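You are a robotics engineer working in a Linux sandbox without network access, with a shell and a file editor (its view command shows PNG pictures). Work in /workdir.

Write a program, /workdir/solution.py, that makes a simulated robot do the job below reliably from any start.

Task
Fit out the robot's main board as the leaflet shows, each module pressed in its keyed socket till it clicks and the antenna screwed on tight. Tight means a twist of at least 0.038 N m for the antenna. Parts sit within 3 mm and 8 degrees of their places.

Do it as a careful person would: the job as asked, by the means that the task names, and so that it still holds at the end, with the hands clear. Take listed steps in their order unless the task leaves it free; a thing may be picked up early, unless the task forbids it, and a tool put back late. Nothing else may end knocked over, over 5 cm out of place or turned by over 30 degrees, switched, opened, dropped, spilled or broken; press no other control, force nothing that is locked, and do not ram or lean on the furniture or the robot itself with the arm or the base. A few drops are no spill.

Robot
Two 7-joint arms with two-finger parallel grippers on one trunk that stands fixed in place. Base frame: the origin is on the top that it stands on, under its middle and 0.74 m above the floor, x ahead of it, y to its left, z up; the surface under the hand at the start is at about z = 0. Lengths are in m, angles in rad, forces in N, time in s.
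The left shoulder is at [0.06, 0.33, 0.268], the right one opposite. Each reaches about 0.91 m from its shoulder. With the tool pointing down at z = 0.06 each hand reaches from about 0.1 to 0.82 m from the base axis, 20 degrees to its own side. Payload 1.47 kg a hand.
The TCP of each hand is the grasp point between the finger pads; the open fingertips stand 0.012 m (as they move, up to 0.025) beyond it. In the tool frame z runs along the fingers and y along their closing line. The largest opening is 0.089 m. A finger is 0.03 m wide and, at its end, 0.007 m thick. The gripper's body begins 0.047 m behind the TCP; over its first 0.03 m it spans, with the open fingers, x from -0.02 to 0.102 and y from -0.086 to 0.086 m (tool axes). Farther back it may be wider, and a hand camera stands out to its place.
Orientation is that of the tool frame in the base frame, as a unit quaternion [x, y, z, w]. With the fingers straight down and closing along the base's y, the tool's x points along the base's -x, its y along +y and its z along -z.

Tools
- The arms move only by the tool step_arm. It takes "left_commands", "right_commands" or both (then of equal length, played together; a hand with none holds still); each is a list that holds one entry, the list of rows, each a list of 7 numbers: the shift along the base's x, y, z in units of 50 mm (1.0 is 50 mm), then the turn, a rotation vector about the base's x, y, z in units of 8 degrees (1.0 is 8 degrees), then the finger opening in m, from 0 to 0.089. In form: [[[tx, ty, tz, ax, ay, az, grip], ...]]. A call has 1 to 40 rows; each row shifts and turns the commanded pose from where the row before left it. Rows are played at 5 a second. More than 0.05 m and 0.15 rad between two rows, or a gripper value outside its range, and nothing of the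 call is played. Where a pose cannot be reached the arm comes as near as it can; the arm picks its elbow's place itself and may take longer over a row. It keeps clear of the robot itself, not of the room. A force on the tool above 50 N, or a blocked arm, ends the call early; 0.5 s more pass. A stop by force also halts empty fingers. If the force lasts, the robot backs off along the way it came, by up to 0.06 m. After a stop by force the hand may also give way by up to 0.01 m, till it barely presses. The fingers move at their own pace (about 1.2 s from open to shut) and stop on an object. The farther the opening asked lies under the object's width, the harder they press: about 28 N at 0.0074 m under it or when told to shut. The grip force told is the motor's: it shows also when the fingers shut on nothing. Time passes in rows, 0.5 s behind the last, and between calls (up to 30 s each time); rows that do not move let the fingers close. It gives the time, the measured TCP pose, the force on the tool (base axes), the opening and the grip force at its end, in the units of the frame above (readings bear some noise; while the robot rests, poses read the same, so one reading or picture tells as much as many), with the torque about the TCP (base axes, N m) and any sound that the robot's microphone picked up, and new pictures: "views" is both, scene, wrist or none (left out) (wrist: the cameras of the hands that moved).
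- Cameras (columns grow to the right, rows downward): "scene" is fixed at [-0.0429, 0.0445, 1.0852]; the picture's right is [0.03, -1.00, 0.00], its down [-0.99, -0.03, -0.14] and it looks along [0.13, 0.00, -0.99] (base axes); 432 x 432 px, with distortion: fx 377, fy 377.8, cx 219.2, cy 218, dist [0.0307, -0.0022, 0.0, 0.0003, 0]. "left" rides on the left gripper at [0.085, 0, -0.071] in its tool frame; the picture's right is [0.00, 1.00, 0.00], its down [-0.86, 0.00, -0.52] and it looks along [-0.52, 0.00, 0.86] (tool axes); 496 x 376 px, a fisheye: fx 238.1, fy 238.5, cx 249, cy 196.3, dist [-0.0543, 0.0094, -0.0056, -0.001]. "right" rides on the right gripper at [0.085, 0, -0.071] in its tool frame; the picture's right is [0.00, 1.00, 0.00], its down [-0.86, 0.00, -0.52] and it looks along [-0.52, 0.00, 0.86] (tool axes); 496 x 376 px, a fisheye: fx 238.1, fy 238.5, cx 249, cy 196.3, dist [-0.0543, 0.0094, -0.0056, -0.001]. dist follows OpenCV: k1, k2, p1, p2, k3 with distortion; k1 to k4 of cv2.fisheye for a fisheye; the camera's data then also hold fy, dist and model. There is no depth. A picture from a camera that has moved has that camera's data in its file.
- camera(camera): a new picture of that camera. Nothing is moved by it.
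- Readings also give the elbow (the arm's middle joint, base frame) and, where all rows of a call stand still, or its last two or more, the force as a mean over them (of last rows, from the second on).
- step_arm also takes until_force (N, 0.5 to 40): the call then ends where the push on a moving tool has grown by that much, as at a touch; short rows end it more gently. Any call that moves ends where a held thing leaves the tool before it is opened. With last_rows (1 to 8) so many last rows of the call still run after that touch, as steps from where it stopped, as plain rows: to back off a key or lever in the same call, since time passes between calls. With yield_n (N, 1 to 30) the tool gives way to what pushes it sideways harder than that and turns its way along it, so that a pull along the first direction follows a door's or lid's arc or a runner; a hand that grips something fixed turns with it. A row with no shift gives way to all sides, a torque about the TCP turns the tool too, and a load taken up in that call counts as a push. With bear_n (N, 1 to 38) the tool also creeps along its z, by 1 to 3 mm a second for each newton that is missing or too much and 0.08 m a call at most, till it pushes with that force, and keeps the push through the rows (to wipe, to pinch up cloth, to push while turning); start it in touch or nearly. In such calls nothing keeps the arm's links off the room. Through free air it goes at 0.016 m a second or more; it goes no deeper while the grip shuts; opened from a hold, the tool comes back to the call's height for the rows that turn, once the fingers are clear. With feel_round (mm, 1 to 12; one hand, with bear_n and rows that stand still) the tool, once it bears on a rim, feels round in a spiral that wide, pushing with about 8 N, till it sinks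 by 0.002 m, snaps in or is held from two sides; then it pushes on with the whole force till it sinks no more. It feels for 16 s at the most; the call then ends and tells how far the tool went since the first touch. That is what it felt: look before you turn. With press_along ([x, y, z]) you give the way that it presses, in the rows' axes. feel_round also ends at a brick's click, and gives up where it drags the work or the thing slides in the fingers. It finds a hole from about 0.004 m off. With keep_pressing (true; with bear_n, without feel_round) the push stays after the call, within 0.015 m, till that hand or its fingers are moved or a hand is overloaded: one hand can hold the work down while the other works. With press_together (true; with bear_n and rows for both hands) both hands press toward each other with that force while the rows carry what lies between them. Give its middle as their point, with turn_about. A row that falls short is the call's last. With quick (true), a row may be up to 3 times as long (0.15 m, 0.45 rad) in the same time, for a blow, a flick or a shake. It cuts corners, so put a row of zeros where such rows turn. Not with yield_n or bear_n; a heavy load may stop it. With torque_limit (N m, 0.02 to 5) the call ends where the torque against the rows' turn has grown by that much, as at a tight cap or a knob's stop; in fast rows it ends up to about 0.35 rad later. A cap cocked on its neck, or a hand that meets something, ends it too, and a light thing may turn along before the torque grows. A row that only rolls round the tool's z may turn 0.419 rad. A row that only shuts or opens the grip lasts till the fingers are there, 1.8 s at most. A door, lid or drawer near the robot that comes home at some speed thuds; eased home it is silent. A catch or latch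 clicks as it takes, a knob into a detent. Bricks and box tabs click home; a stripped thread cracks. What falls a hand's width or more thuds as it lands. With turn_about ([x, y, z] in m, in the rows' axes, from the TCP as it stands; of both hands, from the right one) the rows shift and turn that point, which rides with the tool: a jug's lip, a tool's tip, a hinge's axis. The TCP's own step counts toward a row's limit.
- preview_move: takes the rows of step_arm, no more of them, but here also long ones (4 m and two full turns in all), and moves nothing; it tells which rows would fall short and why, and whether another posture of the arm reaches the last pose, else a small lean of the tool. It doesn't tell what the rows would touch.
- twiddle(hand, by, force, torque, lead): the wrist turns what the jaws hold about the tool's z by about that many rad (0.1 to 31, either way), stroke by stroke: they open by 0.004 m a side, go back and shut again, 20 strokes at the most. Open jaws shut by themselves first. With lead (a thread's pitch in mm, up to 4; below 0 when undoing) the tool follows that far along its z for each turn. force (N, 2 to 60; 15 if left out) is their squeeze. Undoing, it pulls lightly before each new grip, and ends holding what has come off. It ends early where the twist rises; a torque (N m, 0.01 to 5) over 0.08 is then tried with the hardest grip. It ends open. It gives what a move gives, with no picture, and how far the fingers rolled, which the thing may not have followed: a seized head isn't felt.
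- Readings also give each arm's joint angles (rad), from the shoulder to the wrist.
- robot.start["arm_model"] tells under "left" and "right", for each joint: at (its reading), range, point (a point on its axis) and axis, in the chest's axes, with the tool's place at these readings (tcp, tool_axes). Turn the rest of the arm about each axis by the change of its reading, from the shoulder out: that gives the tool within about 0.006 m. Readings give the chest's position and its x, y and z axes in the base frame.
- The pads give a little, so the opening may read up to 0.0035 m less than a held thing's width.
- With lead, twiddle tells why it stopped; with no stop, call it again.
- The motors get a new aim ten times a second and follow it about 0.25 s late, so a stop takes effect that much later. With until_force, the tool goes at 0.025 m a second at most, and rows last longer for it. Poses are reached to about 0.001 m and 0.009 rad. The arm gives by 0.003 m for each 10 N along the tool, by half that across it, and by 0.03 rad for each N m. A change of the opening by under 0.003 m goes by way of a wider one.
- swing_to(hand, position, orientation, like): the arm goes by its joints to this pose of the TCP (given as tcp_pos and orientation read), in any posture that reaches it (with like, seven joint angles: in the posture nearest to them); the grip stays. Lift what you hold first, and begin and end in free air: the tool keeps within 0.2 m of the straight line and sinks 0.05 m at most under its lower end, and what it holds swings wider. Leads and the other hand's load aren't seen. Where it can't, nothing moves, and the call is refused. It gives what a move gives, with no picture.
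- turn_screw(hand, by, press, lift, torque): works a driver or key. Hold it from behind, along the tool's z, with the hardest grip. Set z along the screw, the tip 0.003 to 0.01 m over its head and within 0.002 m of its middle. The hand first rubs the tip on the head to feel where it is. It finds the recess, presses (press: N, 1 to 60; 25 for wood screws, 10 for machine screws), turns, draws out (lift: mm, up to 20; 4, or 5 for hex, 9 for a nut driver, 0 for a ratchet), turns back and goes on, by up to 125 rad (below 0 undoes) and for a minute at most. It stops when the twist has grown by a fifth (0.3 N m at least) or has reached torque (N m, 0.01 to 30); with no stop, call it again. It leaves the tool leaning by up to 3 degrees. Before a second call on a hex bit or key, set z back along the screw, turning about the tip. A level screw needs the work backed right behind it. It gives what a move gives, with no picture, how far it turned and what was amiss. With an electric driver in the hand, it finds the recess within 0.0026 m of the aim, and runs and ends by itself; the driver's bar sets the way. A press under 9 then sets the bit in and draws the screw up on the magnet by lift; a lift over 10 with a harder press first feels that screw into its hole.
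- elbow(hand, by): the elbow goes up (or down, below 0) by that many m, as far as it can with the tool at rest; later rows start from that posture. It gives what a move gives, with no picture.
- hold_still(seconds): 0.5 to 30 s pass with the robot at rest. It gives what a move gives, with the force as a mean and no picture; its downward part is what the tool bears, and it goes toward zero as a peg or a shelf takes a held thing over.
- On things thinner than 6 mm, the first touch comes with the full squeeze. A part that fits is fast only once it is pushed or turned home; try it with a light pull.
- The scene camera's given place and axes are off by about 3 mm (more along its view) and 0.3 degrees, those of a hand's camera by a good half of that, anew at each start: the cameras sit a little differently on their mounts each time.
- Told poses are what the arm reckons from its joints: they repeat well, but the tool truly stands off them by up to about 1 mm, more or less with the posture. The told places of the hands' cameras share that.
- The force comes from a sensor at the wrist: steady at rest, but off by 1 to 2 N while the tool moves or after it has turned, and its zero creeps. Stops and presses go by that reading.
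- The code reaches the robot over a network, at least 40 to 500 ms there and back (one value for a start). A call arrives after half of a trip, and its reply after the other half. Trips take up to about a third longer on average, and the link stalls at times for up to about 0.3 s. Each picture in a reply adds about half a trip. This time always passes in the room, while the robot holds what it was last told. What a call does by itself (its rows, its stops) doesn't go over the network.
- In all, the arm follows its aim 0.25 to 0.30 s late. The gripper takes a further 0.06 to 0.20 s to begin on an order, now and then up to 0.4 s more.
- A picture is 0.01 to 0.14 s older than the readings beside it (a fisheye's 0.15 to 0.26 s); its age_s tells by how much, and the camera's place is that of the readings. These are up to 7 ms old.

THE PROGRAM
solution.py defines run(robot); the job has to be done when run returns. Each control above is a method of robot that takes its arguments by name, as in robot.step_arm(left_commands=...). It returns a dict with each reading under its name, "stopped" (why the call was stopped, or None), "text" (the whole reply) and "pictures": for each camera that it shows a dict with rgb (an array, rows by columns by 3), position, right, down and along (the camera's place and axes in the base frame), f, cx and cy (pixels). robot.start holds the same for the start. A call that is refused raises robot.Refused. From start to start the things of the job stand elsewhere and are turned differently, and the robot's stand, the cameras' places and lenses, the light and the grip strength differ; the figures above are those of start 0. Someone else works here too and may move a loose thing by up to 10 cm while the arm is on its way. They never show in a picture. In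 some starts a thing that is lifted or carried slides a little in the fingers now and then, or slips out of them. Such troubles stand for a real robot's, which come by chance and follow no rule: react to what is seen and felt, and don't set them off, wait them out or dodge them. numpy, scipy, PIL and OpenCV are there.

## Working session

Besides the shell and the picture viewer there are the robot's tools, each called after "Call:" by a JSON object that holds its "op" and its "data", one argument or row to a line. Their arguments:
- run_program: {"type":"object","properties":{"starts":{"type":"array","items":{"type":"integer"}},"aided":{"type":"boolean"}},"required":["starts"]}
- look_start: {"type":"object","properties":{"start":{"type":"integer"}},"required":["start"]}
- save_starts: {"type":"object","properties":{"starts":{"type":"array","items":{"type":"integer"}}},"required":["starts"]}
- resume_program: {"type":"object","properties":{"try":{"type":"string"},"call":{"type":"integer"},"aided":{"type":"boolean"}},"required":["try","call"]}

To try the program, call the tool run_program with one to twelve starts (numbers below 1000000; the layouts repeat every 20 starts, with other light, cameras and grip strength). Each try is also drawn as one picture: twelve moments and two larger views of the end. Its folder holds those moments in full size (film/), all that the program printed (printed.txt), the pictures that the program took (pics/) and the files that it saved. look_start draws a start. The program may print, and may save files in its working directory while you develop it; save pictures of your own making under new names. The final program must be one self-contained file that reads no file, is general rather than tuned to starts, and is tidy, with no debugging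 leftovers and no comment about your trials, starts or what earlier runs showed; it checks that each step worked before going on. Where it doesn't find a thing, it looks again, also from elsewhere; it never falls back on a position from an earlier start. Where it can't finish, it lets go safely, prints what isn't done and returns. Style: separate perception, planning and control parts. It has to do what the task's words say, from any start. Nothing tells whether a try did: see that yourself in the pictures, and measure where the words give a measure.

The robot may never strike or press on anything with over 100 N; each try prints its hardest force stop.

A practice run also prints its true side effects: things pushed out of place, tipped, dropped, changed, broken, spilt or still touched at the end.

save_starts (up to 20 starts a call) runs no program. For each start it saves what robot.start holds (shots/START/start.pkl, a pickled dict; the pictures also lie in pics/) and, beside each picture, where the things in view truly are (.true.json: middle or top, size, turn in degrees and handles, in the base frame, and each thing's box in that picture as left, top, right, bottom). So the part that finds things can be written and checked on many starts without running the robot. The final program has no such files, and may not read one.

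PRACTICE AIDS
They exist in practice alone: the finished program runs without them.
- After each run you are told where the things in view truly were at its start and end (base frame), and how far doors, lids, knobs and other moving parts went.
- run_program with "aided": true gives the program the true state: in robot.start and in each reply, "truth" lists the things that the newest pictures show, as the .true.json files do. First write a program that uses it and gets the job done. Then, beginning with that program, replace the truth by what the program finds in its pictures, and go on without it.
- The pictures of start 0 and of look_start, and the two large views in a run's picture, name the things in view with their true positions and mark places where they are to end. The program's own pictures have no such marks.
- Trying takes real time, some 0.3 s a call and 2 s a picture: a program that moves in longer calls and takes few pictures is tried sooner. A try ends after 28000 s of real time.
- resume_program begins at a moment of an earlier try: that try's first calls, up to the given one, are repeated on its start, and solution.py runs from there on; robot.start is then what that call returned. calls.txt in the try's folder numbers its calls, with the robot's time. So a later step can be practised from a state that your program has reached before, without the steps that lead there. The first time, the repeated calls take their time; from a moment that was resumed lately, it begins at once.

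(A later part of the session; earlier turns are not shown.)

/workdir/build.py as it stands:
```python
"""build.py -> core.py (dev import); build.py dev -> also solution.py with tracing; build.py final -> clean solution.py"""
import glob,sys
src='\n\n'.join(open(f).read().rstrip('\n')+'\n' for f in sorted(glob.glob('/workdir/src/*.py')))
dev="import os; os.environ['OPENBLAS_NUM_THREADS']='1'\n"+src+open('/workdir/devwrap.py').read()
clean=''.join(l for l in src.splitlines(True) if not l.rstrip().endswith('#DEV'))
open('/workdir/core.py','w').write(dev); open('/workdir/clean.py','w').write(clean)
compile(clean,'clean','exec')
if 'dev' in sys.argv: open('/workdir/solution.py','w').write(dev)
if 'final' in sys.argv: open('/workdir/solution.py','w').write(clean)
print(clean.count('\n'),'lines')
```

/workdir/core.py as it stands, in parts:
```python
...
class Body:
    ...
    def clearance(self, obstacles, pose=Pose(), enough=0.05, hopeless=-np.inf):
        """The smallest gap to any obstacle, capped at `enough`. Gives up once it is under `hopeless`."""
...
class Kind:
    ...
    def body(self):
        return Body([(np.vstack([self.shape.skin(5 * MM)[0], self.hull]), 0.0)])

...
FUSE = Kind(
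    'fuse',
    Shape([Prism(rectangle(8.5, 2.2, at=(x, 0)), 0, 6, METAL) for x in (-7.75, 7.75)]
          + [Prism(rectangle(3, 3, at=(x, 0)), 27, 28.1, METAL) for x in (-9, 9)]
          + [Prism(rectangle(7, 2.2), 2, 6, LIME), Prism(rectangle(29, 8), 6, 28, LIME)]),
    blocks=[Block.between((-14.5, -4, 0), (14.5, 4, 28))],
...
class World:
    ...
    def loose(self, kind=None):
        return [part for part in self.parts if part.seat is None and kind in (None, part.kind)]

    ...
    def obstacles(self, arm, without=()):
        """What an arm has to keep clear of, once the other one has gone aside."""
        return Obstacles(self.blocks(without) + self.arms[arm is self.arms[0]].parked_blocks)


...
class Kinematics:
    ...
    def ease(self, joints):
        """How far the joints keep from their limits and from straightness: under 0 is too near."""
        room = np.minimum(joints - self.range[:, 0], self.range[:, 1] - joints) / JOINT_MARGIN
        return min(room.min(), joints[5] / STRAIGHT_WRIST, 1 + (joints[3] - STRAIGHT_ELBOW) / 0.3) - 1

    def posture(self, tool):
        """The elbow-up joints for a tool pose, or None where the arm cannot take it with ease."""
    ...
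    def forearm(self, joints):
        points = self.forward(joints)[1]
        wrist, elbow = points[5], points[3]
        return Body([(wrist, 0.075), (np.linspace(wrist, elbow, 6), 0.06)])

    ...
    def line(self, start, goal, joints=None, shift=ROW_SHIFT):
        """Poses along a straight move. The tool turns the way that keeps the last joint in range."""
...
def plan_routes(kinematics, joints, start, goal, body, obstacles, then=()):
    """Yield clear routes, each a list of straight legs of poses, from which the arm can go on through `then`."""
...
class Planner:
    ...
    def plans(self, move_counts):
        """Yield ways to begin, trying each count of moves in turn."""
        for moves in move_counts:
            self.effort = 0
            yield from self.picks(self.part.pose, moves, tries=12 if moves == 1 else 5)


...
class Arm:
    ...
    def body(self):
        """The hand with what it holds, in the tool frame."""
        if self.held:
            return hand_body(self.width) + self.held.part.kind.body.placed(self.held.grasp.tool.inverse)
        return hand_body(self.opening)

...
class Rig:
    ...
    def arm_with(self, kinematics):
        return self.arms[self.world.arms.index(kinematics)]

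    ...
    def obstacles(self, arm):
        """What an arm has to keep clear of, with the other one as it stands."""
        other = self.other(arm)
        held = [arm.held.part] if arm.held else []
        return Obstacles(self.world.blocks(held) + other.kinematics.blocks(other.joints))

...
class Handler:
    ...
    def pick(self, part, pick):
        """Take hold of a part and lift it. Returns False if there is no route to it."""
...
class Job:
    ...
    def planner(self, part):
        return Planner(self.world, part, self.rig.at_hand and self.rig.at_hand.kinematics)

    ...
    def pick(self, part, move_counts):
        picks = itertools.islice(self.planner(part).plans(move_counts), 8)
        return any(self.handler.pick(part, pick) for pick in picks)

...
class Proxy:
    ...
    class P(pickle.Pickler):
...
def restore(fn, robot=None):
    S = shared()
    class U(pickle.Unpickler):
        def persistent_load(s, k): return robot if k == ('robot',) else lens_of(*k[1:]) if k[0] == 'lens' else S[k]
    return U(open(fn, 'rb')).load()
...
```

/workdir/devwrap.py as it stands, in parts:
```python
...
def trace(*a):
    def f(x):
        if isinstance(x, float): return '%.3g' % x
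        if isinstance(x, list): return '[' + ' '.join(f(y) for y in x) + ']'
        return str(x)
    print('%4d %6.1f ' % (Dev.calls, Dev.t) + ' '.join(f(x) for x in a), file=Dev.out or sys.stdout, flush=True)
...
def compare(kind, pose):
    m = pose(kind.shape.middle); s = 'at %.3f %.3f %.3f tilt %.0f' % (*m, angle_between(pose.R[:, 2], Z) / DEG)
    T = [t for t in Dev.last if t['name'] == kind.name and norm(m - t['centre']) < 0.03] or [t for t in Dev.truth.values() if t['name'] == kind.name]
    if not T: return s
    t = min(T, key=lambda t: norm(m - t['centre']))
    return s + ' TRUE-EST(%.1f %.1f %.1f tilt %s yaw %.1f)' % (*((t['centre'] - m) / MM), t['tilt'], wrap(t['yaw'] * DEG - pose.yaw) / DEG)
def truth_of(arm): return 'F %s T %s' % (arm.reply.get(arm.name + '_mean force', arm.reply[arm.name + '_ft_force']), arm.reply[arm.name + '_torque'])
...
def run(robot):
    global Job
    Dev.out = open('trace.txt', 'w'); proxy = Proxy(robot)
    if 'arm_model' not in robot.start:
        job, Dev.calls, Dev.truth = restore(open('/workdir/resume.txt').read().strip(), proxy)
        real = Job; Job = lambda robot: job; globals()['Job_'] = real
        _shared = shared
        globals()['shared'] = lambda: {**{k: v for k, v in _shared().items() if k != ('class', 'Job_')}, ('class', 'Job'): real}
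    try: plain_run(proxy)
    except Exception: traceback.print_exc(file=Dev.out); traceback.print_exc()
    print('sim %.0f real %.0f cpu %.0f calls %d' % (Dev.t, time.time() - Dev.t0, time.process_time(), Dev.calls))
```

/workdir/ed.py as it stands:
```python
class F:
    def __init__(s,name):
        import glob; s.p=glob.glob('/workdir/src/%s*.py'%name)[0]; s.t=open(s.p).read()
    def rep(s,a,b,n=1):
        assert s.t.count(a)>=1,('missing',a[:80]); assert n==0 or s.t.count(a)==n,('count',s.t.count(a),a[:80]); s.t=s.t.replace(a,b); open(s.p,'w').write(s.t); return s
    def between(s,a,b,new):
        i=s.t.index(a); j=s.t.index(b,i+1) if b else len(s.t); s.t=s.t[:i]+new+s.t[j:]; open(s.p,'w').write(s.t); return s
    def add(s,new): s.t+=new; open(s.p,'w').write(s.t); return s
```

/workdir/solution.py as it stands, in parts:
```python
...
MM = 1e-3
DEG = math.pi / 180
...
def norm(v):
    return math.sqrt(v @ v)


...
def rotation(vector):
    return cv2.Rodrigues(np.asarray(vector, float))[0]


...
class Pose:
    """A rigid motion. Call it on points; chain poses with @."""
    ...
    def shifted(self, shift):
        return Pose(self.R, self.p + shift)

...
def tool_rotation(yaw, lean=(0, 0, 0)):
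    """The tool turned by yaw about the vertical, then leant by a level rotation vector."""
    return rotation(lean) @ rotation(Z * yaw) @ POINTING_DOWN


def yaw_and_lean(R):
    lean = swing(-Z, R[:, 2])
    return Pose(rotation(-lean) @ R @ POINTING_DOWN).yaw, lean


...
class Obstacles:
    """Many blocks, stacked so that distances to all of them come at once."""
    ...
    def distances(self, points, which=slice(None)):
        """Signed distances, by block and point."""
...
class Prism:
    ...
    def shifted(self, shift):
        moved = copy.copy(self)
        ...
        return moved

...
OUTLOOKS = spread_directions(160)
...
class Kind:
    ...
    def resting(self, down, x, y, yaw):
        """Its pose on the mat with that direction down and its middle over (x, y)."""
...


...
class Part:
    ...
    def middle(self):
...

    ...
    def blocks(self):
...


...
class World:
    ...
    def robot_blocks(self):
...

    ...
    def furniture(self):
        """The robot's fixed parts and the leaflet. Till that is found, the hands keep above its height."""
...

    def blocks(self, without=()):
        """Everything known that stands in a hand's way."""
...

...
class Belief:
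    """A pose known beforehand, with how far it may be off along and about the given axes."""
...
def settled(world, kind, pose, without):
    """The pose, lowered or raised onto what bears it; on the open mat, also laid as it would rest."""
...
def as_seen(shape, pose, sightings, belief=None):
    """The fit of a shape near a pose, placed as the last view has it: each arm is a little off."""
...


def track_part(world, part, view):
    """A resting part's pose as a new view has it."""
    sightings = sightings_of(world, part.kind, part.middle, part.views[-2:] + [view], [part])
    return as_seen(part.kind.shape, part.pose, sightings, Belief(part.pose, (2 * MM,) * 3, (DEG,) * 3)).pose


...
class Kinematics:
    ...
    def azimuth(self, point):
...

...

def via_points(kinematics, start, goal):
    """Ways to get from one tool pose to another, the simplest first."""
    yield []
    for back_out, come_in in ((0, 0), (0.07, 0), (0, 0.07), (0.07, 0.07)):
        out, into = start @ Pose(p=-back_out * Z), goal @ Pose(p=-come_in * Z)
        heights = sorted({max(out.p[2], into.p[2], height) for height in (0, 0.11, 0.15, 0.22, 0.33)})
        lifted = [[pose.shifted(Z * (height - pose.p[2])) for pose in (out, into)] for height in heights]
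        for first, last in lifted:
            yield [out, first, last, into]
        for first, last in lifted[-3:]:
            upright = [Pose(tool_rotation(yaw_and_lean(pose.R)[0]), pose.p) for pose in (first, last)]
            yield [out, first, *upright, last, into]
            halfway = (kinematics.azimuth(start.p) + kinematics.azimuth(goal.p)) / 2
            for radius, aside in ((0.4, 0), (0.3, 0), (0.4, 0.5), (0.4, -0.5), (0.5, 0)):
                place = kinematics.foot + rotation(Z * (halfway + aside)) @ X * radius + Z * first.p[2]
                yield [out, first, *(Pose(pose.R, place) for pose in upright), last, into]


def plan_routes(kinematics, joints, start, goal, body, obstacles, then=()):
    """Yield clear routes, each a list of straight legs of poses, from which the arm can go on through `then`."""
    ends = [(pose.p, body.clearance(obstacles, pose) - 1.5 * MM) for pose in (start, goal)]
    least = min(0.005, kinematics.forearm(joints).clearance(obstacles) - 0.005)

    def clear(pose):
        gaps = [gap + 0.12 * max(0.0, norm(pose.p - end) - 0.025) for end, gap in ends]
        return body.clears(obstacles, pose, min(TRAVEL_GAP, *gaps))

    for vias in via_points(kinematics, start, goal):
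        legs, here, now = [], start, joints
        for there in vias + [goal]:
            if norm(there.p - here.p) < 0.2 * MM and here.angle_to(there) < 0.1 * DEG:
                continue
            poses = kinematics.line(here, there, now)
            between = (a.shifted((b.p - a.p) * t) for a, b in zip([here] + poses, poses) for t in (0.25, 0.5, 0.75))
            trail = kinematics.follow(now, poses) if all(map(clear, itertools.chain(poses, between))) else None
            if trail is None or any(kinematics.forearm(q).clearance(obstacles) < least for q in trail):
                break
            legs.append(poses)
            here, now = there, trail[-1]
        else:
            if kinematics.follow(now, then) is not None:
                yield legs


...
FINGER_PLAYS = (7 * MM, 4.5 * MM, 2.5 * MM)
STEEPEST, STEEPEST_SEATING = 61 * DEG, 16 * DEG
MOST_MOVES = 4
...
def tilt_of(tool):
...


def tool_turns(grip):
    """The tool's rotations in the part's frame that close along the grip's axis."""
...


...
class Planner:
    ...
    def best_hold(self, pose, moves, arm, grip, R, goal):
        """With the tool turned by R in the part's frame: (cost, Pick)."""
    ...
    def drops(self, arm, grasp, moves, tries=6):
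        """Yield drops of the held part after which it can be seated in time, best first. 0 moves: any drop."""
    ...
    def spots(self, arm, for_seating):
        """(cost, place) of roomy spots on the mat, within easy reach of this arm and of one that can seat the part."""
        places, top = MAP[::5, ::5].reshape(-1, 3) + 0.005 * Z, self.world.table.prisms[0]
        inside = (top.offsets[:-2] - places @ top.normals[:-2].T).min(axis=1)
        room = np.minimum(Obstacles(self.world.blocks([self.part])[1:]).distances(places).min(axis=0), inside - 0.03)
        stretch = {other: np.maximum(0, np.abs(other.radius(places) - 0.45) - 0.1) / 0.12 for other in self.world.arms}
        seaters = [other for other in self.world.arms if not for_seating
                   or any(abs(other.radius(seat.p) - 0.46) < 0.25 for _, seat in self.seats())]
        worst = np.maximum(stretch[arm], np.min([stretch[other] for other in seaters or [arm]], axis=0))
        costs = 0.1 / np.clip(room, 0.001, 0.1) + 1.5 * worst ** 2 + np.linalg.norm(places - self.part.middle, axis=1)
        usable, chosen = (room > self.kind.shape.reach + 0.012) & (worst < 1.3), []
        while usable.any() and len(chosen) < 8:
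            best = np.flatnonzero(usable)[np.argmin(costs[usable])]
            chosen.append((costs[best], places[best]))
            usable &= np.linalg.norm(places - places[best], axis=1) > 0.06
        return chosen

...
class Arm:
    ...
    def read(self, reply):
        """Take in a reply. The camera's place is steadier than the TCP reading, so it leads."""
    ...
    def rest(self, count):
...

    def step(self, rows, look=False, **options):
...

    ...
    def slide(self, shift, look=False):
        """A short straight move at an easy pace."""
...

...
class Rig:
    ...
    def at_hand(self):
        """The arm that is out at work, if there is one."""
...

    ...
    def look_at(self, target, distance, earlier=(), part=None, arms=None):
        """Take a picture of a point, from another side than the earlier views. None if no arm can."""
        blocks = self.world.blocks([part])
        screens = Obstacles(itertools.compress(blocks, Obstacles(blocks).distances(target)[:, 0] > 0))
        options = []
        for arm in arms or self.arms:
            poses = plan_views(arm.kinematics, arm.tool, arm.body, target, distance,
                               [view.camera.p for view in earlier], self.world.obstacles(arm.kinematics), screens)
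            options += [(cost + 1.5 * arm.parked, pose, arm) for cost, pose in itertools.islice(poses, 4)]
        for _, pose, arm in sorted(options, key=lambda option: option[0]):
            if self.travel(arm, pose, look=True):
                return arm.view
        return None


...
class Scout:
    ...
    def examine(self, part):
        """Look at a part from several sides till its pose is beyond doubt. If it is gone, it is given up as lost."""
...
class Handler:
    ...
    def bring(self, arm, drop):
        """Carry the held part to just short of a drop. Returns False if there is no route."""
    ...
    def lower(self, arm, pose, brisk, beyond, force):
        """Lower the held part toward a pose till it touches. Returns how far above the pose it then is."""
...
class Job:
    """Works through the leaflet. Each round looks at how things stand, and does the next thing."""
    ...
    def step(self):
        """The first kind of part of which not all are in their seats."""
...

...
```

```bash
cd /workdir; cut -c1-260 runs/017_start12/trace.txt | grep -v "spot" | grep -v " go " | sed -n 25,85p
```

```text
     driver card at 0.448 0.066 0.022 tilt 0 TRUE-EST(-0.0 1.0 -0.8 tilt 0 yaw 0.2) 
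     fuse at 0.200 0.012 0.015 tilt 0 TRUE-EST(0.2 1.5 -1.1 tilt 0 yaw -1.5) 
     capacitor at 0.540 -0.376 0.023 tilt 0 TRUE-EST(-1.0 2.5 0.1 tilt 0 yaw -89.3) 
     processor board at 0.159 -0.430 0.014 tilt 0 TRUE-EST(0.4 0.9 -0.6 tilt 0 yaw 0.0) 
     driver card at 0.353 0.326 0.022 tilt 0 TRUE-EST(-1.4 0.9 -0.8 tilt 0 yaw 0.7) 
     radio module at 0.152 -0.089 0.013 tilt 0 TRUE-EST(-0.5 0.5 -0.0 tilt 0 yaw -0.5) 
     driver card at 0.291 0.071 0.022 tilt 0 TRUE-EST(-0.0 1.0 -0.8 tilt 0 yaw -1.3) 
     gyro module at 0.379 -0.191 0.012 tilt 5 TRUE-EST(0.5 1.6 -0.1 tilt 3 yaw 1.2) 
     capacitor at 0.200 -0.255 0.023 tilt 0 TRUE-EST(-0.0 1.1 -0.3 tilt 0 yaw -0.2) 
     fuse at 0.193 0.074 0.014 tilt 0 TRUE-EST(-1.2 1.1 -0.3 tilt 0 yaw 176.9) 
     driver card at 0.154 0.146 0.020 tilt 0 TRUE-EST(-0.3 0.6 0.6 tilt 0 yaw -0.5)
  31   76.1 ROUND gyro module real 89 cpu 29
  32   81.4    . swing_to l   [155.8  84.7  92. ] w 0.0888  
  34   85.7    . step_arm l 16  [ 377.7 -234.1   53.5] w 0.0888 PIC [left joints allow a turn about the tool's z of: [6.109, -0.698]]
  36   89.8    . step_arm l 14  [ 368.6 -195.7   71.9] w 0.0888 PIC [left joints allow a turn about the tool's z of: [4.887, -2.094]]
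  36   89.8 examine gyro module q 4.5 lead 1228 [5.24 3.9] at 0.379 -0.190 0.012 tilt 3 TRUE-EST(-0.2 1.0 -0.3 tilt 3 yaw -0.5)
  36   89.8 PICK gyro module left moves 1 axis 0 tilt 3 opening 0.03 tcp [ 0.3835 -0.1846  0.0382]
  38   94.8    . step_arm l 9  [ 382.3 -183.6   57.1] w 0.0295 PIC [left joints allow a turn about the tool's z of: [5.236, -1.92]]
  38   94.8 sight gyro module 2.07 (mm -0.2 -0.3 0.1 deg 0.1 -0.1 -0.0) at 0.379 -0.190 0.012 tilt 3 TRUE-EST(0.0 1.3 -0.4 tilt 3 yaw -0.5)
  39   98.0    . step_arm l 10 {'until_force': 7} [ 381.9 -184.5   37.4] w 0.0295 PIC [left joints allow a turn about the tool's z of: [5.236, -1.92]]
  39   98.0 sight gyro module -0.467 (mm 0.0 0.3 -0.1 deg -0.0 0.1 0.0) at 0.379 -0.190 0.012 tilt 3 TRUE-EST(0.0 1.0 -0.3 tilt 3 yaw -0.5)
  40   99.8    . step_arm l 3  [ 381.2 -183.6   57.4] w 0.0295  [left joints allow a turn about the tool's z of: [5.236, -1.92]]
  40   99.8 SETBACK the gyro module is not as it was seen before
  40   99.8 ROUND gyro module real 107 cpu 31
  42  101.8    . step_arm l 4  [ 321.6 -222.7   59.1] w 0.0295 PIC [left joints allow a turn about the tool's z of: [5.236, -1.92]]
  44  105.9    . step_arm l 14  [ 378.2 -202.1   71.6] w 0.0295 PIC [left joints allow a turn about the tool's z of: [6.283, -1.396]]
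  44  105.9 examine gyro module q 4.4 lead 1782 [5.53 3.62] at 0.380 -0.189 0.013 tilt 2 TRUE-EST(-0.7 0.4 -0.9 tilt 3 yaw 0.5)
  44  105.9 ROUND gyro module real 113 cpu 31
  44  105.9 PICK gyro module left moves 1 axis 0 tilt 2 opening 0.03 tcp [ 0.3844 -0.1846  0.0389]
  46  110.6    . step_arm l 13  [ 384.4 -183.5   58.3] w 0.0295 PIC [left joints allow a turn about the tool's z of: [5.236, -1.92]]
  46  110.6 sight gyro module 2.98 (mm 0.0 0.0 0.0 deg -0.1 0.1 -0.1) at 0.380 -0.189 0.013 tilt 2 TRUE-EST(-0.7 0.4 -0.9 tilt 3 yaw 0.6)
  47  113.8    . step_arm l 10 {'until_force': 7} [ 383.4 -184.1   38.3] w 0.0295 PIC [left joints allow a turn about the tool's z of: [5.236, -1.92]]
  47  113.8 sight gyro module -0.461 (mm -0.0 -0.0 0.1 deg 0.1 -0.1 0.0) at 0.380 -0.189 0.013 tilt 2 TRUE-EST(-0.7 0.4 -1.0 tilt 3 yaw 0.6)
  48  115.6    . step_arm l 3  [ 383.5 -183.9   58. ] w 0.0295  [left joints allow a turn about the tool's z of: [5.236, -1.92]]
  48  115.6 SETBACK the gyro module is not as it was seen before
  48  115.6 ROUND gyro module real 120 cpu 32
  50  117.5    . step_arm l 4  [ 321.7 -221.    59. ] w 0.0295 PIC [left joints allow a turn about the tool's z of: [5.236, -1.92]]
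  52  121.7    . step_arm l 14  [ 379.9 -200.7   72.6] w 0.0295 PIC [left joints allow a turn about the tool's z of: [6.283, -1.571]]
  52  121.7 examine gyro module q 4.4 lead 1497 [5.58 3.61] at 0.380 -0.190 0.013 tilt 2 TRUE-EST(-0.6 0.7 -0.7 tilt 3 yaw 0.2)
  52  121.7 ROUND gyro module real 125 cpu 33
  52  121.7 PICK gyro module left moves 1 axis 0 tilt 2 opening 0.03 tcp [ 0.3843 -0.1849  0.0387]
  54  126.4    . step_arm l 13  [ 383.4 -184.2   57.1] w 0.0295 PIC [left joints allow a turn about the tool's z of: [5.236, -1.92]]
  54  126.4 sight gyro module 2.51 (mm -0.4 0.1 0.2 deg 0.0 0.1 0.0) at 0.379 -0.190 0.013 tilt 2 TRUE-EST(-0.2 0.6 -1.0 tilt 3 yaw 0.2)
  55  129.5    . step_arm l 10 {'until_force': 7} [ 382.8 -184.    38.1] w 0.0295 PIC [left joints allow a turn about the tool's z of: [5.236, -1.92]]
  55  129.5 sight gyro module -0.304 (mm 0.1 0.1 0.1 deg 0.1 -0.0 0.0) at 0.379 -0.190 0.013 tilt 2 TRUE-EST(-0.3 0.5 -1.0 tilt 3 yaw 0.2)
  56  131.3    . step_arm l 3  [ 382.7 -183.4   58.2] w 0.0295  [left joints allow a turn about the tool's z of: [5.236, -1.92]]
  56  131.3 SETBACK the gyro module is not as it was seen before
  56  131.3 ROUND gyro module real 132 cpu 33
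  58  133.3    . step_arm l 4  [ 321.6 -222.5   59.3] w 0.0295 PIC [left joints allow a turn about the tool's z of: [5.236, -1.92]]
  60  137.4    . step_arm l 14  [ 379.4 -201.6   73.3] w 0.0295 PIC [left joints allow a turn about the tool's z of: [6.283, -1.396]]
  60  137.4 examine gyro module q 4.5 lead 1570 [5.57 3.77] at 0.379 -0.190 0.012 tilt 3 TRUE-EST(-0.4 1.1 -0.3 tilt 3 yaw -0.2)
  60  137.4 notice antenna [ 0.3009 -0.3496  0.0385] 1.48
  60  137.4 ROUND gyro module real 137 cpu 34
  60  137.4 PICK gyro module left moves 1 axis 0 tilt 3 opening 0.03 tcp [ 0.384  -0.1848  0.0382]
  62  142.4    . step_arm l 13  [ 382.9 -182.9   57.3] w 0.0295 PIC [left joints allow a turn about the tool's z of: [5.236, -1.92]]
  62  142.4 sight gyro module 2.36 (mm -0.2 -0.1 0.1 deg -0.0 0.1 -0.1) at 0.379 -0.190 0.012 tilt 3 TRUE-EST(-0.2 1.2 -0.4 tilt 3 yaw -0.1)
  63  145.6    . step_arm l 10 {'until_force': 7} [ 382.7 -184.5   37.4] w 0.0295 PIC [left joints allow a turn about the tool's z of: [5.236, -1.92]]
  63  145.6 sight gyro module -0.17 (mm 0.0 0.2 0.1 deg 0.1 -0.0 -0.0) at 0.379 -0.190 0.012 tilt 3 TRUE-EST(-0.2 1.0 -0.5 tilt 3 yaw -0.1)
  64  147.4    . step_arm l 3  [ 382.1 -183.9   58.3] w 0.0295  [left joints allow a turn about the tool's z of: [5.236, -1.92]]
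  64  147.4 SETBACK the gyro module is not as it was seen before
  64  147.4 ROUND gyro module real 143 cpu 35
```

```bash
cd /workdir; ls runs/017_start9/pics | grep png | tr '\n' ' '; echo; ls runs/017_start12/pics | grep png | head -40| tr '\n' ' '; cat mont.py
```

```text
000_left.png 000_right.png 000_scene.png 001_left.png 002_right.png 009_left.png 013_left.png 015_left.png 018_left.png 020_left.png 024_left.png 026_left.png 029_left.png 032_left.png 034_left.png 037_left.png 041_left.png 044_left.png 047_left.png 049_left.png 051_left.png 054_left.png 060_left.png 062_left.png 065_left.png 071_right.png 073_right.png 075_right.png 081_right.png 087_right.png 089_right.png 091_right.png 094_right.png 095_right.png 098_right.png 100_right.png 105_right.png 110_right.png 113_right.png 115_right.png 118_right.png 120_right.png 122_right.png 123_right.png 126_right.png 128_right.png 133_right.png 135_right.png 137_right.png 142_right.png 144_right.png 146_right.png 147_right.png 150_right.png 152_right.png 154_right.png 156_right.png 161_right.png 163_right.png 165_right.png 167_right.png 169_right.png 171_right.png 174_right.png 179_right.png 184_right.png 186_right.png 188_right.png 190_right.png 192_right.png 194_right.png 198_right.png 
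000_left.png 000_right.png 000_scene.png 001_left.png 002_right.png 013_left.png 016_left.png 018_left.png 021_left.png 023_left.png 026_left.png 028_left.png 031_left.png 034_left.png 036_left.png 039_left.png 043_left.png 045_left.png 048_left.png 050_left.png 054_left.png 056_left.png 059_left.png 060_left.png 064_left.png 066_left.png 069_left.png 070_left.png 074_left.png 076_left.png 079_left.png 080_left.png 084_left.png 086_left.png 089_left.png 090_left.png 094_left.png 096_left.png 098_left.png 100_left.png import cv2, numpy as np, sys
def mont(files, out, scale=2, cols=2, crop=None):
    ims=[]
    for f in files:
        im=cv2.imread(f) if isinstance(f,str) else f
        if crop: im=im[crop[1]:crop[3],crop[0]:crop[2]]
        ims.append(cv2.resize(im,None,fx=scale,fy=scale,interpolation=cv2.INTER_CUBIC) if scale!=1 else im)
    h=max(i.shape[0] for i in ims); w=max(i.shape[1] for i in ims)
    ims=[cv2.copyMakeBorder(i,0,h-i.shape[0],0,w-i.shape[1],cv2.BORDER_CONSTANT) for i in ims]
    while len(ims)%cols: ims.append(np.zeros_like(ims[0]))
    cv2.imwrite(out,np.vstack([np.hstack(ims[i:i+cols]) for i in range(0,len(ims),cols)]))
if __name__=='__main__':
    mont(sys.argv[4:],sys.argv[1],float(sys.argv[2]),int(sys.argv[3]))
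```

```bash
cd /workdir; head -14 runs/017_start9/calls.txt; tail -2 runs/017_start9/calls.txt; P=runs/017_start9/pics; Q=runs/017_start12/pics; python3 mont.py v/a.png 1 3 $P/051_left.png $P/054_left.png $Q/059_left.png $P/146_right.png $P/147_right.png $P/150_right.png $Q/060_left.png $P/122_right.png $P/123_right.png
```

```text
1 1.9 s step_arm
2 3.2 s step_arm
3 5.7 s preview_move
4 9.9 s step_arm
5 12.3 s swing_to
6 12.4 s preview_move
7 16.2 s step_arm
8 18.1 s swing_to
9 18.3 s preview_move
10 20.9 s step_arm
11 21.1 s preview_move
12 23.4 s step_arm
13 23.6 s preview_move
14 26.1 s step_arm
165 419.4 s step_arm
166 422.2 s swing_to
```

View /workdir/v/a.png

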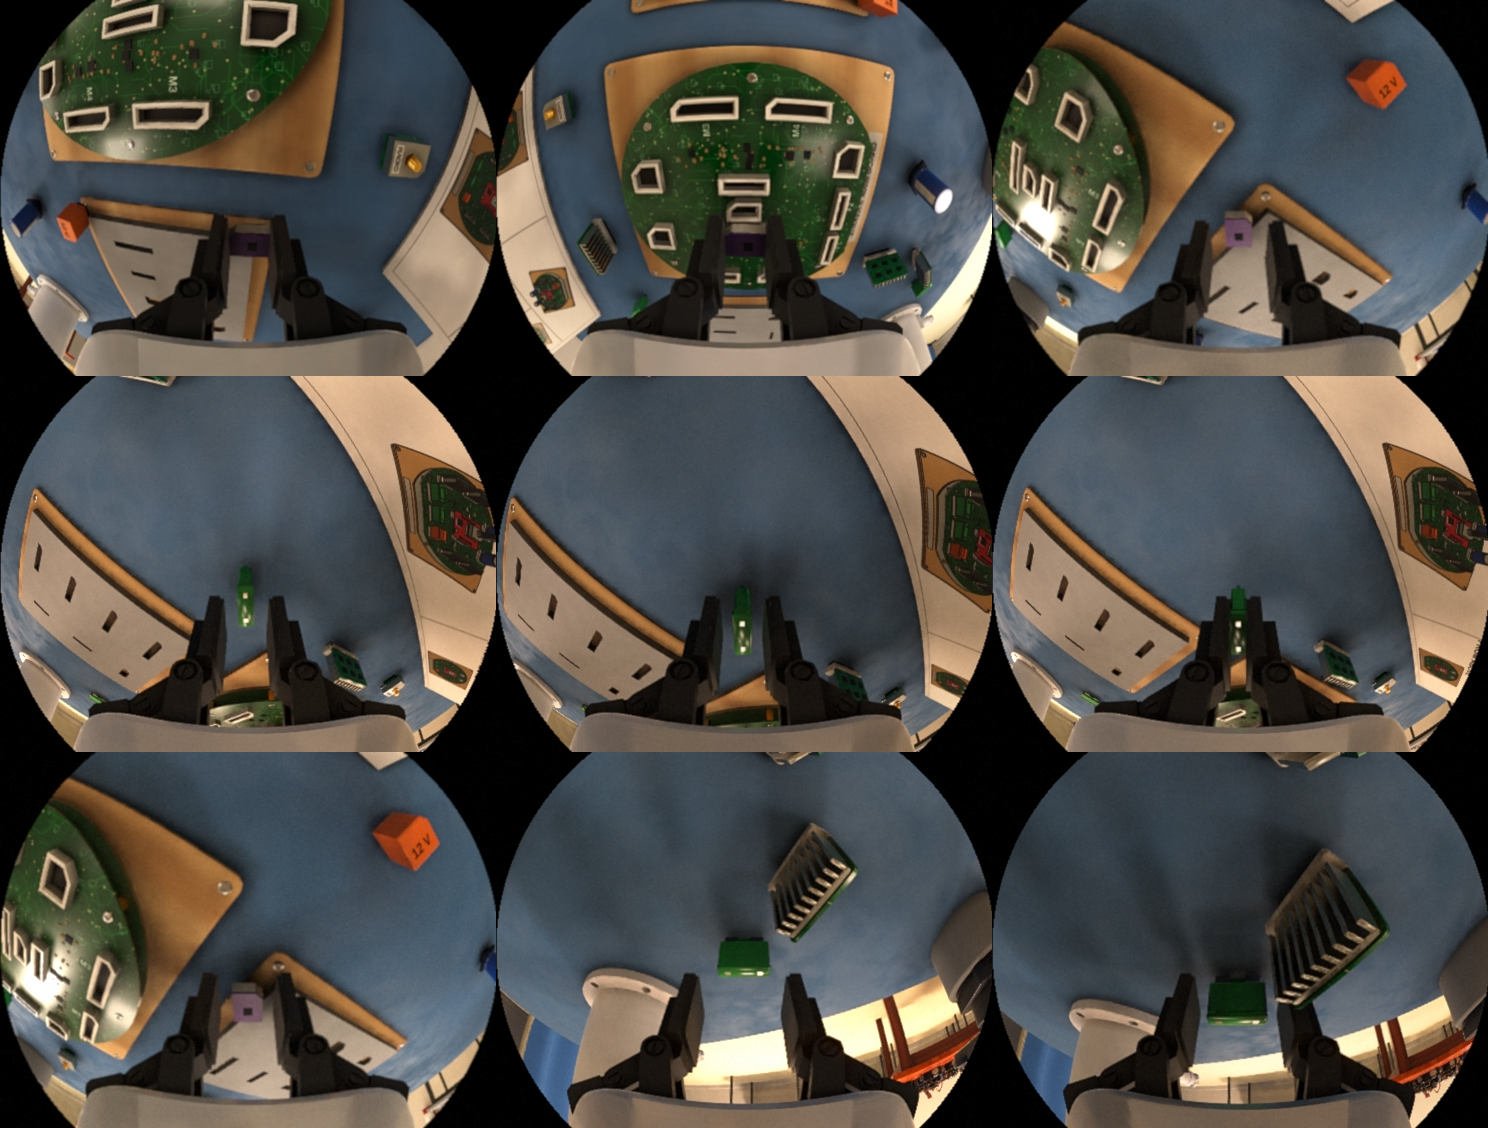

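```bash
cd /workdir; ls runs/017_start9/ck* | tr '\n' ' '; grep -n " go " runs/017_start9/trace.txt | sed -n 28,40p | cut -c1-150; cat > t9.py <<'E'
from core import *
job,n,T=restore('runs/017_start9/ck_0109.pkl')
W=job.world; part=[p for p in W.loose(FUSE) if p.views][0]
t=time.time(); P=job.planner(part)
for m in (1,2,3):
    t=time.time(); pick=next(P.plans([m]),None); print(m,pick and pick.access.tool.p,time.time()-t,P.effort)
arm=job.rig.arm_with(pick.arm); arm.opening=pick.access.opening; O=job.rig.obstacles(arm); K=arm.kinematics
print('q',arm.joints,'goal',K.posture(pick.access.outside), K.posture(pick.access.tool))
for pose in (pick.access.outside,pick.access.tool):
    q=K.posture(pose); print(K.forearm(q).clearance(O),K.forearm(q).clearance(P.obstacles[K]),arm.body.clearance(O,pose),K.ease(q))
t=time.time(); print(next(plan_routes(K,arm.joints,arm.tool,pick.access.outside,arm.body,O,K.line(pick.access.outside,pick.access.tool)),None) is not None,time.time()-t)
E
python3 t9.py
```

```text
runs/017_start9/ck_0000.pkl runs/017_start9/ck_0002.pkl runs/017_start9/ck_0029.pkl runs/017_start9/ck_0039.pkl runs/017_start9/ck_0045.pkl runs/017_start9/ck_0057.pkl runs/017_start9/ck_0066.pkl runs/017_start9/ck_0075.pkl runs/017_start9/ck_0081.pkl runs/017_start9/ck_0090.pkl runs/017_start9/ck_0094.pkl runs/017_start9/ck_0099.pkl runs/017_start9/ck_0105.pkl runs/017_start9/ck_0109.pkl runs/017_start9/ck_0110.pkl runs/017_start9/ck_0119.pkl runs/017_start9/ck_0121.pkl runs/017_start9/ck_0123.pkl runs/017_start9/ck_0129.pkl runs/017_start9/ck_0133.pkl runs/017_start9/ck_0138.pkl runs/017_start9/ck_0145.pkl runs/017_start9/ck_0152.pkl runs/017_start9/ck_0157.pkl 196:  88  208.5 go right [0.0893 0.1105 0.053 ] legs [10 1] twist 0.23
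200:  90  219.0 go right [0.0954 0.1857 0.063 ] legs [3 5 8 6 1 2] twist 0.26
206:  92  221.0 go right [0.1398 0.1585 0.0967] legs [2] twist 0.29
208:  94  223.7 go right [0.1541 0.1926 0.0843] legs [7] twist 0.36
213:  96  229.0 go right [0.0953 0.1852 0.0628] legs [7] twist 0.25
224: 101  244.3 go right [0.1649 0.22   0.0639] legs [2 1 6 4 6 1 2] twist 0.17
235: 107  258.3 go right [0.2167 0.1872 0.0615] legs [21] twist 0.56
237: 109  262.0 go right [0.2274 0.1834 0.0766] legs [12] twist 0.40
242: 110  268.4 go right [0.1553 0.2206 0.049 ] legs None twist 0.04
244: 110  268.4 go right [0.1553 0.2206 0.049 ] legs None twist 0.04
246: 110  268.4 go right [0.1465 0.2205 0.0507] legs None twist 0.04
248: 110  268.4 go right [0.1465 0.2205 0.0507] legs None twist 0.04
250: 110  268.4 go right [0.1514 0.2205 0.0512] legs None twist 0.04
1 None 0.010303020477294922 0
2 None 0.08051562309265137 151
3 [0.1501 0.2205 0.0297] 1.8178648948669434 4468
q [ 0.96   0.351  0.396  2.194 -1.346  0.565 -1.189] goal [1.3166 0.5734 0.     1.7874 0.3302 0.8779 1.083 ] [1.3281 0.6081 0.     1.7947 0.3446 0.8357 1.0743]
0.026853726510730674 0.026853726510730674 0.002376131034967187 3.3895217227729004
0.023010270818553336 0.023010270818553336 0.002965727621862403 3.1787149869001503
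False 1.7895359992980957
```

```bash
cd /workdir; python3 - <<'E'
from ed import F
F('75').rep('''        blocks = self.world.blocks([part])
        screens =''','''        blocks = self.world.blocks([part]) if self.world.leaflet else self.world.robot_blocks()
        screens =''')
F('36').rep('''    return as_seen(part.kind.shape, part.pose, sightings, Belief(part.pose, (2 * MM,) * 3, (DEG,) * 3)).pose
''','''    fit = as_seen(part.kind.shape, part.pose, sightings, Belief(part.pose, (2 * MM,) * 3, (0.3 * DEG, 0.3 * DEG, DEG)))
    return settled(world, part.kind, fit.pose, [part])
''')
F('50').between('def via_points','def plan_routes','''def via_points(kinematics, start, goal, exits, entries):
    """Ways to get from one tool pose to another, the simplest first."""
    yield []
    for out, into in sorted(itertools.product(exits, entries), key=lambda ends: exits.index(ends[0]) + entries.index(ends[1])):
        heights = sorted({max(out.p[2], into.p[2], height) for height in (0, 0.11, 0.15, 0.22, 0.33)})
        lifted = [[pose.shifted(Z * (height - pose.p[2])) for pose in (out, into)] for height in heights]
        for first, last in lifted:
            yield [out, first, last, into]
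        for first, last in lifted[-3:]:
            upright = [Pose(tool_rotation(yaw_and_lean(pose.R)[0]), pose.p) for pose in (first, last)]
            yield [out, first, *upright, last, into]
            halfway = (kinematics.azimuth(start.p) + kinematics.azimuth(goal.p)) / 2
            for radius, aside in ((0.4, 0), (0.3, 0), (0.4, 0.5), (0.4, -0.5), (0.5, 0)):
                place = kinematics.foot + rotation(Z * (halfway + aside)) @ X * radius + Z * first.p[2]
                yield [out, first, *(Pose(pose.R, place) for pose in upright), last, into]


def doorsteps(pose, clear, body, obstacles):
    """Poses near an end of a route from which to go up: the end itself, and those with more room."""
    ways = [-pose.R[:, 2], *OUTLOOKS[(OUTLOOKS[:, 2] > 0.1) & (OUTLOOKS[:, 2] < 0.9)][::2]]
    steps = [pose.shifted(0.08 * way) for way in ways if all(clear(pose.shifted(t * way)) for t in (0.08, 0.04, 0.02, 0.01))]
    roomiest = sorted(steps, key=lambda step: -min(body.clearance(obstacles, step.shifted(z * Z), 0.07) for z in (0, 0.1)))
    return [pose] + steps[:1] + [step for step in roomiest[:1] if step is not steps[0]]


''').rep('''    for vias in via_points(kinematics, start, goal):
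''','''    plain = via_points(kinematics, start, goal, [start], [goal])
    devious = (vias for _ in [0] for vias in via_points(
        kinematics, start, goal, *(doorsteps(pose, clear, body, obstacles) for pose in (start, goal))))
    for vias in itertools.chain(itertools.islice(plain, 6), devious):
''')
F('55').rep('STEEPEST, STEEPEST_SEATING = 61 * DEG, 16 * DEG','STEEPEST, STEEPEST_SEATING = 61 * DEG, 36 * DEG').rep('''        costs = 0.1 / np.clip(room, 0.001, 0.1) + 1.5 * worst ** 2 + np.linalg.norm(places - self.part.middle, axis=1)
''','''        headroom = Obstacles(self.world.furniture()).distances(places + 0.08 * Z).min(axis=0)
        costs = (0.1 / np.clip(room, 0.001, 0.09) + 0.3 / np.clip(headroom, 0.001, 0.2) + 1.5 * worst ** 2
                 + np.linalg.norm(places - self.part.middle, axis=1))
''')
E
cat >> build.py <<'E'
if 'exp' in sys.argv:
    open('/workdir/solution.py','w').write(dev+open(sys.argv[2]).read()); open('/workdir/resume.txt','w').write('/workdir/runs/'+sys.argv[3])
if 'resume' in sys.argv:
    open('/workdir/solution.py','w').write(dev); open('/workdir/resume.txt','w').write('/workdir/runs/'+sys.argv[2])
E
python3 - <<'E'
t=open('/workdir/devwrap.py').read()
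t=t.replace('''if not re.match(r'(time_s|left_|right_|chest|views|pictures|truth|\\s*$)', l)]''','''if not re.match(r'(time_s|left_|right_|chest|views|pictures|truth|(left|right) joints allow|\\s*$)', l)]''')
open('/workdir/devwrap.py','w').write(t)
E
cat > e1.py <<'E'

def plain_run(robot):
    job = Job(robot); W = job.world; H = job.handler
    part = min(W.loose(FUSE), key=lambda p: -p.middle[0])
    methods = ['touch', 'lift', 'soft', 'touch', 'lift', 'soft', 'touch', 'lift', 'soft']
    for i, method in enumerate(methods):
        job.scout.examine(part)
        P = job.planner(part)
        if part.pose.R[2, 2] > 0.9:
            K = job.rig.at_hand.kinematics; grip = FUSE.grips[1]; goal = FUSE.resting(-Z, 0, 0, 0); opts = []
            for R in tool_turns(grip):
                if abs(math.acos(-R[2, 2]) - 50 * DEG) < 1 * DEG:
                    c, pick = P.best_hold(part.pose, 2, K, grip, R, goal)
                    if pick: opts.append((c, pick))
            picks = [p for c, p in sorted(opts, key=lambda o: o[0])]
        else:
            picks = P.plans((2, 3))
        if not any(H.pick(part, p) for p in picks): print('no pick'); return
        arm = job.holder
        drop = next(d for m in (2, 3) for d in job.planner(part).drops(arm.kinematics, arm.held.grasp, m) if H.bring(arm, d))
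        h = H.lower(arm, drop.pose, 2 * MM, 3 * MM, 2.5 if method != 'soft' else 1.2)
        trace('touch', method, h / MM, truth_of(arm))
        if method == 'lift': arm.step([[0, 0, 0.008, 0, 0, 0, 0]] + arm.rest(1))
        arm.step(arm.rest(3), look=True); trace('rest', truth_of(arm), compare(FUSE, part.pose))
        arm.held = None; arm.opening = drop.access.opening; arm.step(arm.rest(3), look=True); trace('open', truth_of(arm), compare(FUSE, part.pose))
        arm.slide(drop.access.way_out, look=True)
        part.pose, part.doubt = drop.pose, 2 * MM
        print(method, 'tool tilt %.0f' % (tilt_of(drop.access.tool) / DEG), 'h %.1f' % (h / MM), compare(FUSE, part.pose))
E
python3 build.py exp e1.py 017_start9/ck_0081.pkl; python3 t9.py | tail -1
```

```text
2476 lines
True 1.7457664012908936
```

Call:
{"op": "resume_program", "data": {
  "try": "017_start9",
  "call": 81,
  "aided": true
}}

```text
start 9: the program ran to its end; ended at 197 s after 0 calls; force stops 0; side effects: none; picture: runs/018_start9/film.png
truly, at the start (base frame, m): gyro module middle [0.393, -0.079, 0.008], turned 95.0 degrees; processor board middle [0.504, -0.228, 0.013], turned 95.0 degrees; fuse middle [0.091, 0.189, 0.014], turned -119.0 degrees; fuse middle [0.461, 0.206, 0.014], turned -135.0 degrees; relay middle [0.253, -0.098, 0.018], turned -95.0 degrees; capacitor middle [0.164, -0.107, 0.023], turned -83.0 degrees; capacitor middle [0.183, 0.034, 0.023], turned -39.0 degrees; driver card middle [0.523, 0.341, 0.021], turned 15.0 degrees; driver card middle [0.467, 0.098, 0.021], turned -172.0 degrees; driver card middle [0.195, 0.126, 0.021], turned 102.0 degrees; driver card middle [0.129, 0.139, 0.021], turned 35.0 degrees; radio module middle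 [0.479, -0.026, 0.013], turned -85.0 degrees; antenna middle [0.302, -0.249, 0.038], turned -90.0 degrees; leaflet middle [0.636, 0.063, 0.133], turned -98.0 degrees
truly, at the end (base frame, m): gyro module middle [0.334, 0.05, 0.034], turned -90.0 degrees; processor board middle [0.334, 0.05, 0.04], turned -90.0 degrees; fuse middle [0.091, 0.189, 0.014], turned -119.0 degrees; fuse middle [0.461, 0.206, 0.014], turned -135.0 degrees; relay middle [0.272, 0.014, 0.041], turned -89.0 degrees; capacitor middle [0.164, -0.107, 0.023], turned -83.0 degrees; capacitor middle [0.183, 0.034, 0.023], turned -39.0 degrees; driver card middle [0.523, 0.341, 0.021], turned 15.0 degrees; driver card middle [0.467, 0.098, 0.021], turned -172.0 degrees; driver card middle [0.195, 0.126, 0.021], turned 102.0 degrees; driver card middle [0.129, 0.139, 0.021], turned 35.0 degrees; radio module middle [0.479, -0.026, 0.013], turned -85.0 degrees; antenna middle [0.302, -0.249, 0.038], turned -90.0 degrees; leaflet middle [0.636, 0.063, 0.133], turned -98.0 degrees
  return _methods._mean(a, axis=axis, dtype=dtype,
  ret = ret.dtype.type(ret / rcount)
Traceback (most recent call last):
  File "solution.py", line 2575, in run
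    try: plain_run(proxy)
         ~~~~~~~~~^^^^^^^
  File "solution.py", line 2581, in plain_run
    part = min(W.loose(FUSE), key=lambda p: -p.middle[0])
ValueError: min() iterable argument is empty
sim 197 real 152 cpu 1 calls 0
```

```bash
cd /workdir; sed -i "s/if 'arm_model' not in robot.start:/if robot.start['time_s'] > 0.5:/" devwrap.py; python3 build.py exp e1.py 017_start9/ck_0081.pkl
```

```text
2476 lines
```

Call:
{"op": "resume_program", "data": {
  "try": "017_start9",
  "call": 81,
  "aided": true
}}

```text
start 9: the program ran to its end; ended at 205 s after 4 calls; force stops 0; side effects: none; picture: runs/019_start9/film.png
truly, at the start (base frame, m): gyro module middle [0.393, -0.079, 0.008], turned 95.0 degrees; processor board middle [0.504, -0.228, 0.013], turned 95.0 degrees; fuse middle [0.091, 0.189, 0.014], turned -119.0 degrees; fuse middle [0.461, 0.206, 0.014], turned -135.0 degrees; relay middle [0.253, -0.098, 0.018], turned -95.0 degrees; capacitor middle [0.164, -0.107, 0.023], turned -83.0 degrees; capacitor middle [0.183, 0.034, 0.023], turned -39.0 degrees; driver card middle [0.523, 0.341, 0.021], turned 15.0 degrees; driver card middle [0.467, 0.098, 0.021], turned -172.0 degrees; driver card middle [0.195, 0.126, 0.021], turned 102.0 degrees; driver card middle [0.129, 0.139, 0.021], turned 35.0 degrees; radio module middle [0.479, -0.026, 0.013], turned -85.0 degrees; antenna middle [0.302, -0.249, 0.038], turned -90.0 degrees; leaflet middle [0.636, 0.063, 0.133], turned -98.0 degrees
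truly, at the end (base frame, m): gyro module middle [0.334, 0.05, 0.034], turned -90.0 degrees; processor board middle [0.334, 0.05, 0.04], turned -90.0 degrees; fuse middle [0.091, 0.189, 0.014], turned -119.0 degrees; fuse middle [0.461, 0.206, 0.014], turned -135.0 degrees; relay middle [0.272, 0.014, 0.041], turned -89.0 degrees; capacitor middle [0.164, -0.107, 0.023], turned -83.0 degrees; capacitor middle [0.183, 0.034, 0.023], turned -39.0 degrees; driver card middle [0.523, 0.341, 0.021], turned 15.0 degrees; driver card middle [0.467, 0.098, 0.021], turned -172.0 degrees; driver card middle [0.195, 0.126, 0.021], turned 102.0 degrees; driver card middle [0.129, 0.139, 0.021], turned 35.0 degrees; radio module middle [0.479, -0.026, 0.013], turned -85.0 degrees; leaflet middle [0.636, 0.063, 0.133], turned -98.0 degrees
no pick
sim 204 real 9 cpu 2 calls 85
```

```bash
cd /workdir; python3 - <<'E'
t=open('e1.py').read()
t=t.replace('''            for R in tool_turns(grip):
                if abs(math.acos(-R[2, 2]) - 50 * DEG) < 1 * DEG:''','''            for R, K in itertools.product(tool_turns(grip), W.arms):
                if abs(math.acos(-R[2, 2]) - 45 * DEG) < 11 * DEG:''').replace("opts.append((c, pick))","opts.append((c - 5 * tilt_of(pick.access.tool), pick))")
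open('e1.py','w').write(t)
E
python3 build.py exp e1.py 017_start9/ck_0081.pkl
```

```text
2476 lines
```

Call:
{"op": "resume_program", "data": {
  "try": "017_start9",
  "call": 81,
  "aided": true
}}

```text
start 9: the program ran to its end; ended at 512 s after 152 calls; force stops 0; side effects: none; picture: runs/020_start9/film.png
truly, at the start (base frame, m): gyro module middle [0.393, -0.079, 0.008], turned 95.0 degrees; processor board middle [0.504, -0.228, 0.013], turned 95.0 degrees; fuse middle [0.091, 0.189, 0.014], turned -119.0 degrees; fuse middle [0.461, 0.206, 0.014], turned -135.0 degrees; relay middle [0.253, -0.098, 0.018], turned -95.0 degrees; capacitor middle [0.164, -0.107, 0.023], turned -83.0 degrees; capacitor middle [0.183, 0.034, 0.023], turned -39.0 degrees; driver card middle [0.523, 0.341, 0.021], turned 15.0 degrees; driver card middle [0.467, 0.098, 0.021], turned -172.0 degrees; driver card middle [0.195, 0.126, 0.021], turned 102.0 degrees; driver card middle [0.129, 0.139, 0.021], turned 35.0 degrees; radio module middle [0.479, -0.026, 0.013], turned -85.0 degrees; antenna middle [0.302, -0.249, 0.038], turned -90.0 degrees; leaflet middle [0.636, 0.063, 0.133], turned -98.0 degrees
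truly, at the end (base frame, m): processor board middle [0.334, 0.05, 0.04], turned -90.0 degrees; fuse middle [0.091, 0.189, 0.014], turned -119.0 degrees; fuse middle [0.541, 0.535, 0.004], turned 0.0 degrees; relay middle [0.272, 0.014, 0.041], turned -89.0 degrees; capacitor middle [0.164, -0.107, 0.023], turned -83.0 degrees; capacitor middle [0.183, 0.034, 0.023], turned -39.0 degrees; driver card middle [0.523, 0.341, 0.021], turned 15.0 degrees; driver card middle [0.467, 0.098, 0.021], turned -172.0 degrees; driver card middle [0.195, 0.126, 0.021], turned 102.0 degrees; driver card middle [0.129, 0.139, 0.021], turned 35.0 degrees; radio module middle [0.479, -0.026, 0.013], turned -85.0 degrees; antenna middle [0.302, -0.249, 0.038], turned -90.0 degrees
touch tool tilt 50 h -1.0 at 0.480 0.460 0.014 tilt 0 TRUE-EST(2.0 15.0 -10.1 tilt 90 yaw -180.0)
lift tool tilt 60 h 0.4 at 0.480 0.480 0.014 tilt 0 TRUE-EST(-0.0 15.0 -10.1 tilt 90 yaw -180.0)
soft tool tilt 60 h -0.0 at 0.540 0.500 0.014 tilt 0 TRUE-EST(-0.0 1.0 -0.1 tilt 0 yaw 0.0)
touch tool tilt 55 h 1.1 at 0.540 0.500 0.014 tilt 0 TRUE-EST(-0.0 14.0 -10.1 tilt 90 yaw 0.0)
lift tool tilt 60 h 0.4 at 0.540 0.520 0.014 tilt 0 TRUE-EST(1.0 -1.0 -0.1 tilt 2 yaw 0.0)
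soft tool tilt 55 h 0.7 at 0.540 0.520 0.014 tilt 0 TRUE-EST(1.0 16.0 -10.1 tilt 90 yaw 179.0)
touch tool tilt 60 h 1.1 at 0.540 0.540 0.014 tilt 0 TRUE-EST(1.0 -17.0 -10.1 tilt 90 yaw -180.0)
lift tool tilt 50 h 0.2 at 0.540 0.520 0.014 tilt 0 TRUE-EST(1.0 -2.0 -0.1 tilt 0 yaw 0.0)
soft tool tilt 55 h 0.7 at 0.540 0.520 0.014 tilt 0 TRUE-EST(1.0 15.0 -10.1 tilt 90 yaw 0.0)
sim 512 real 284 cpu 15 calls 233
```

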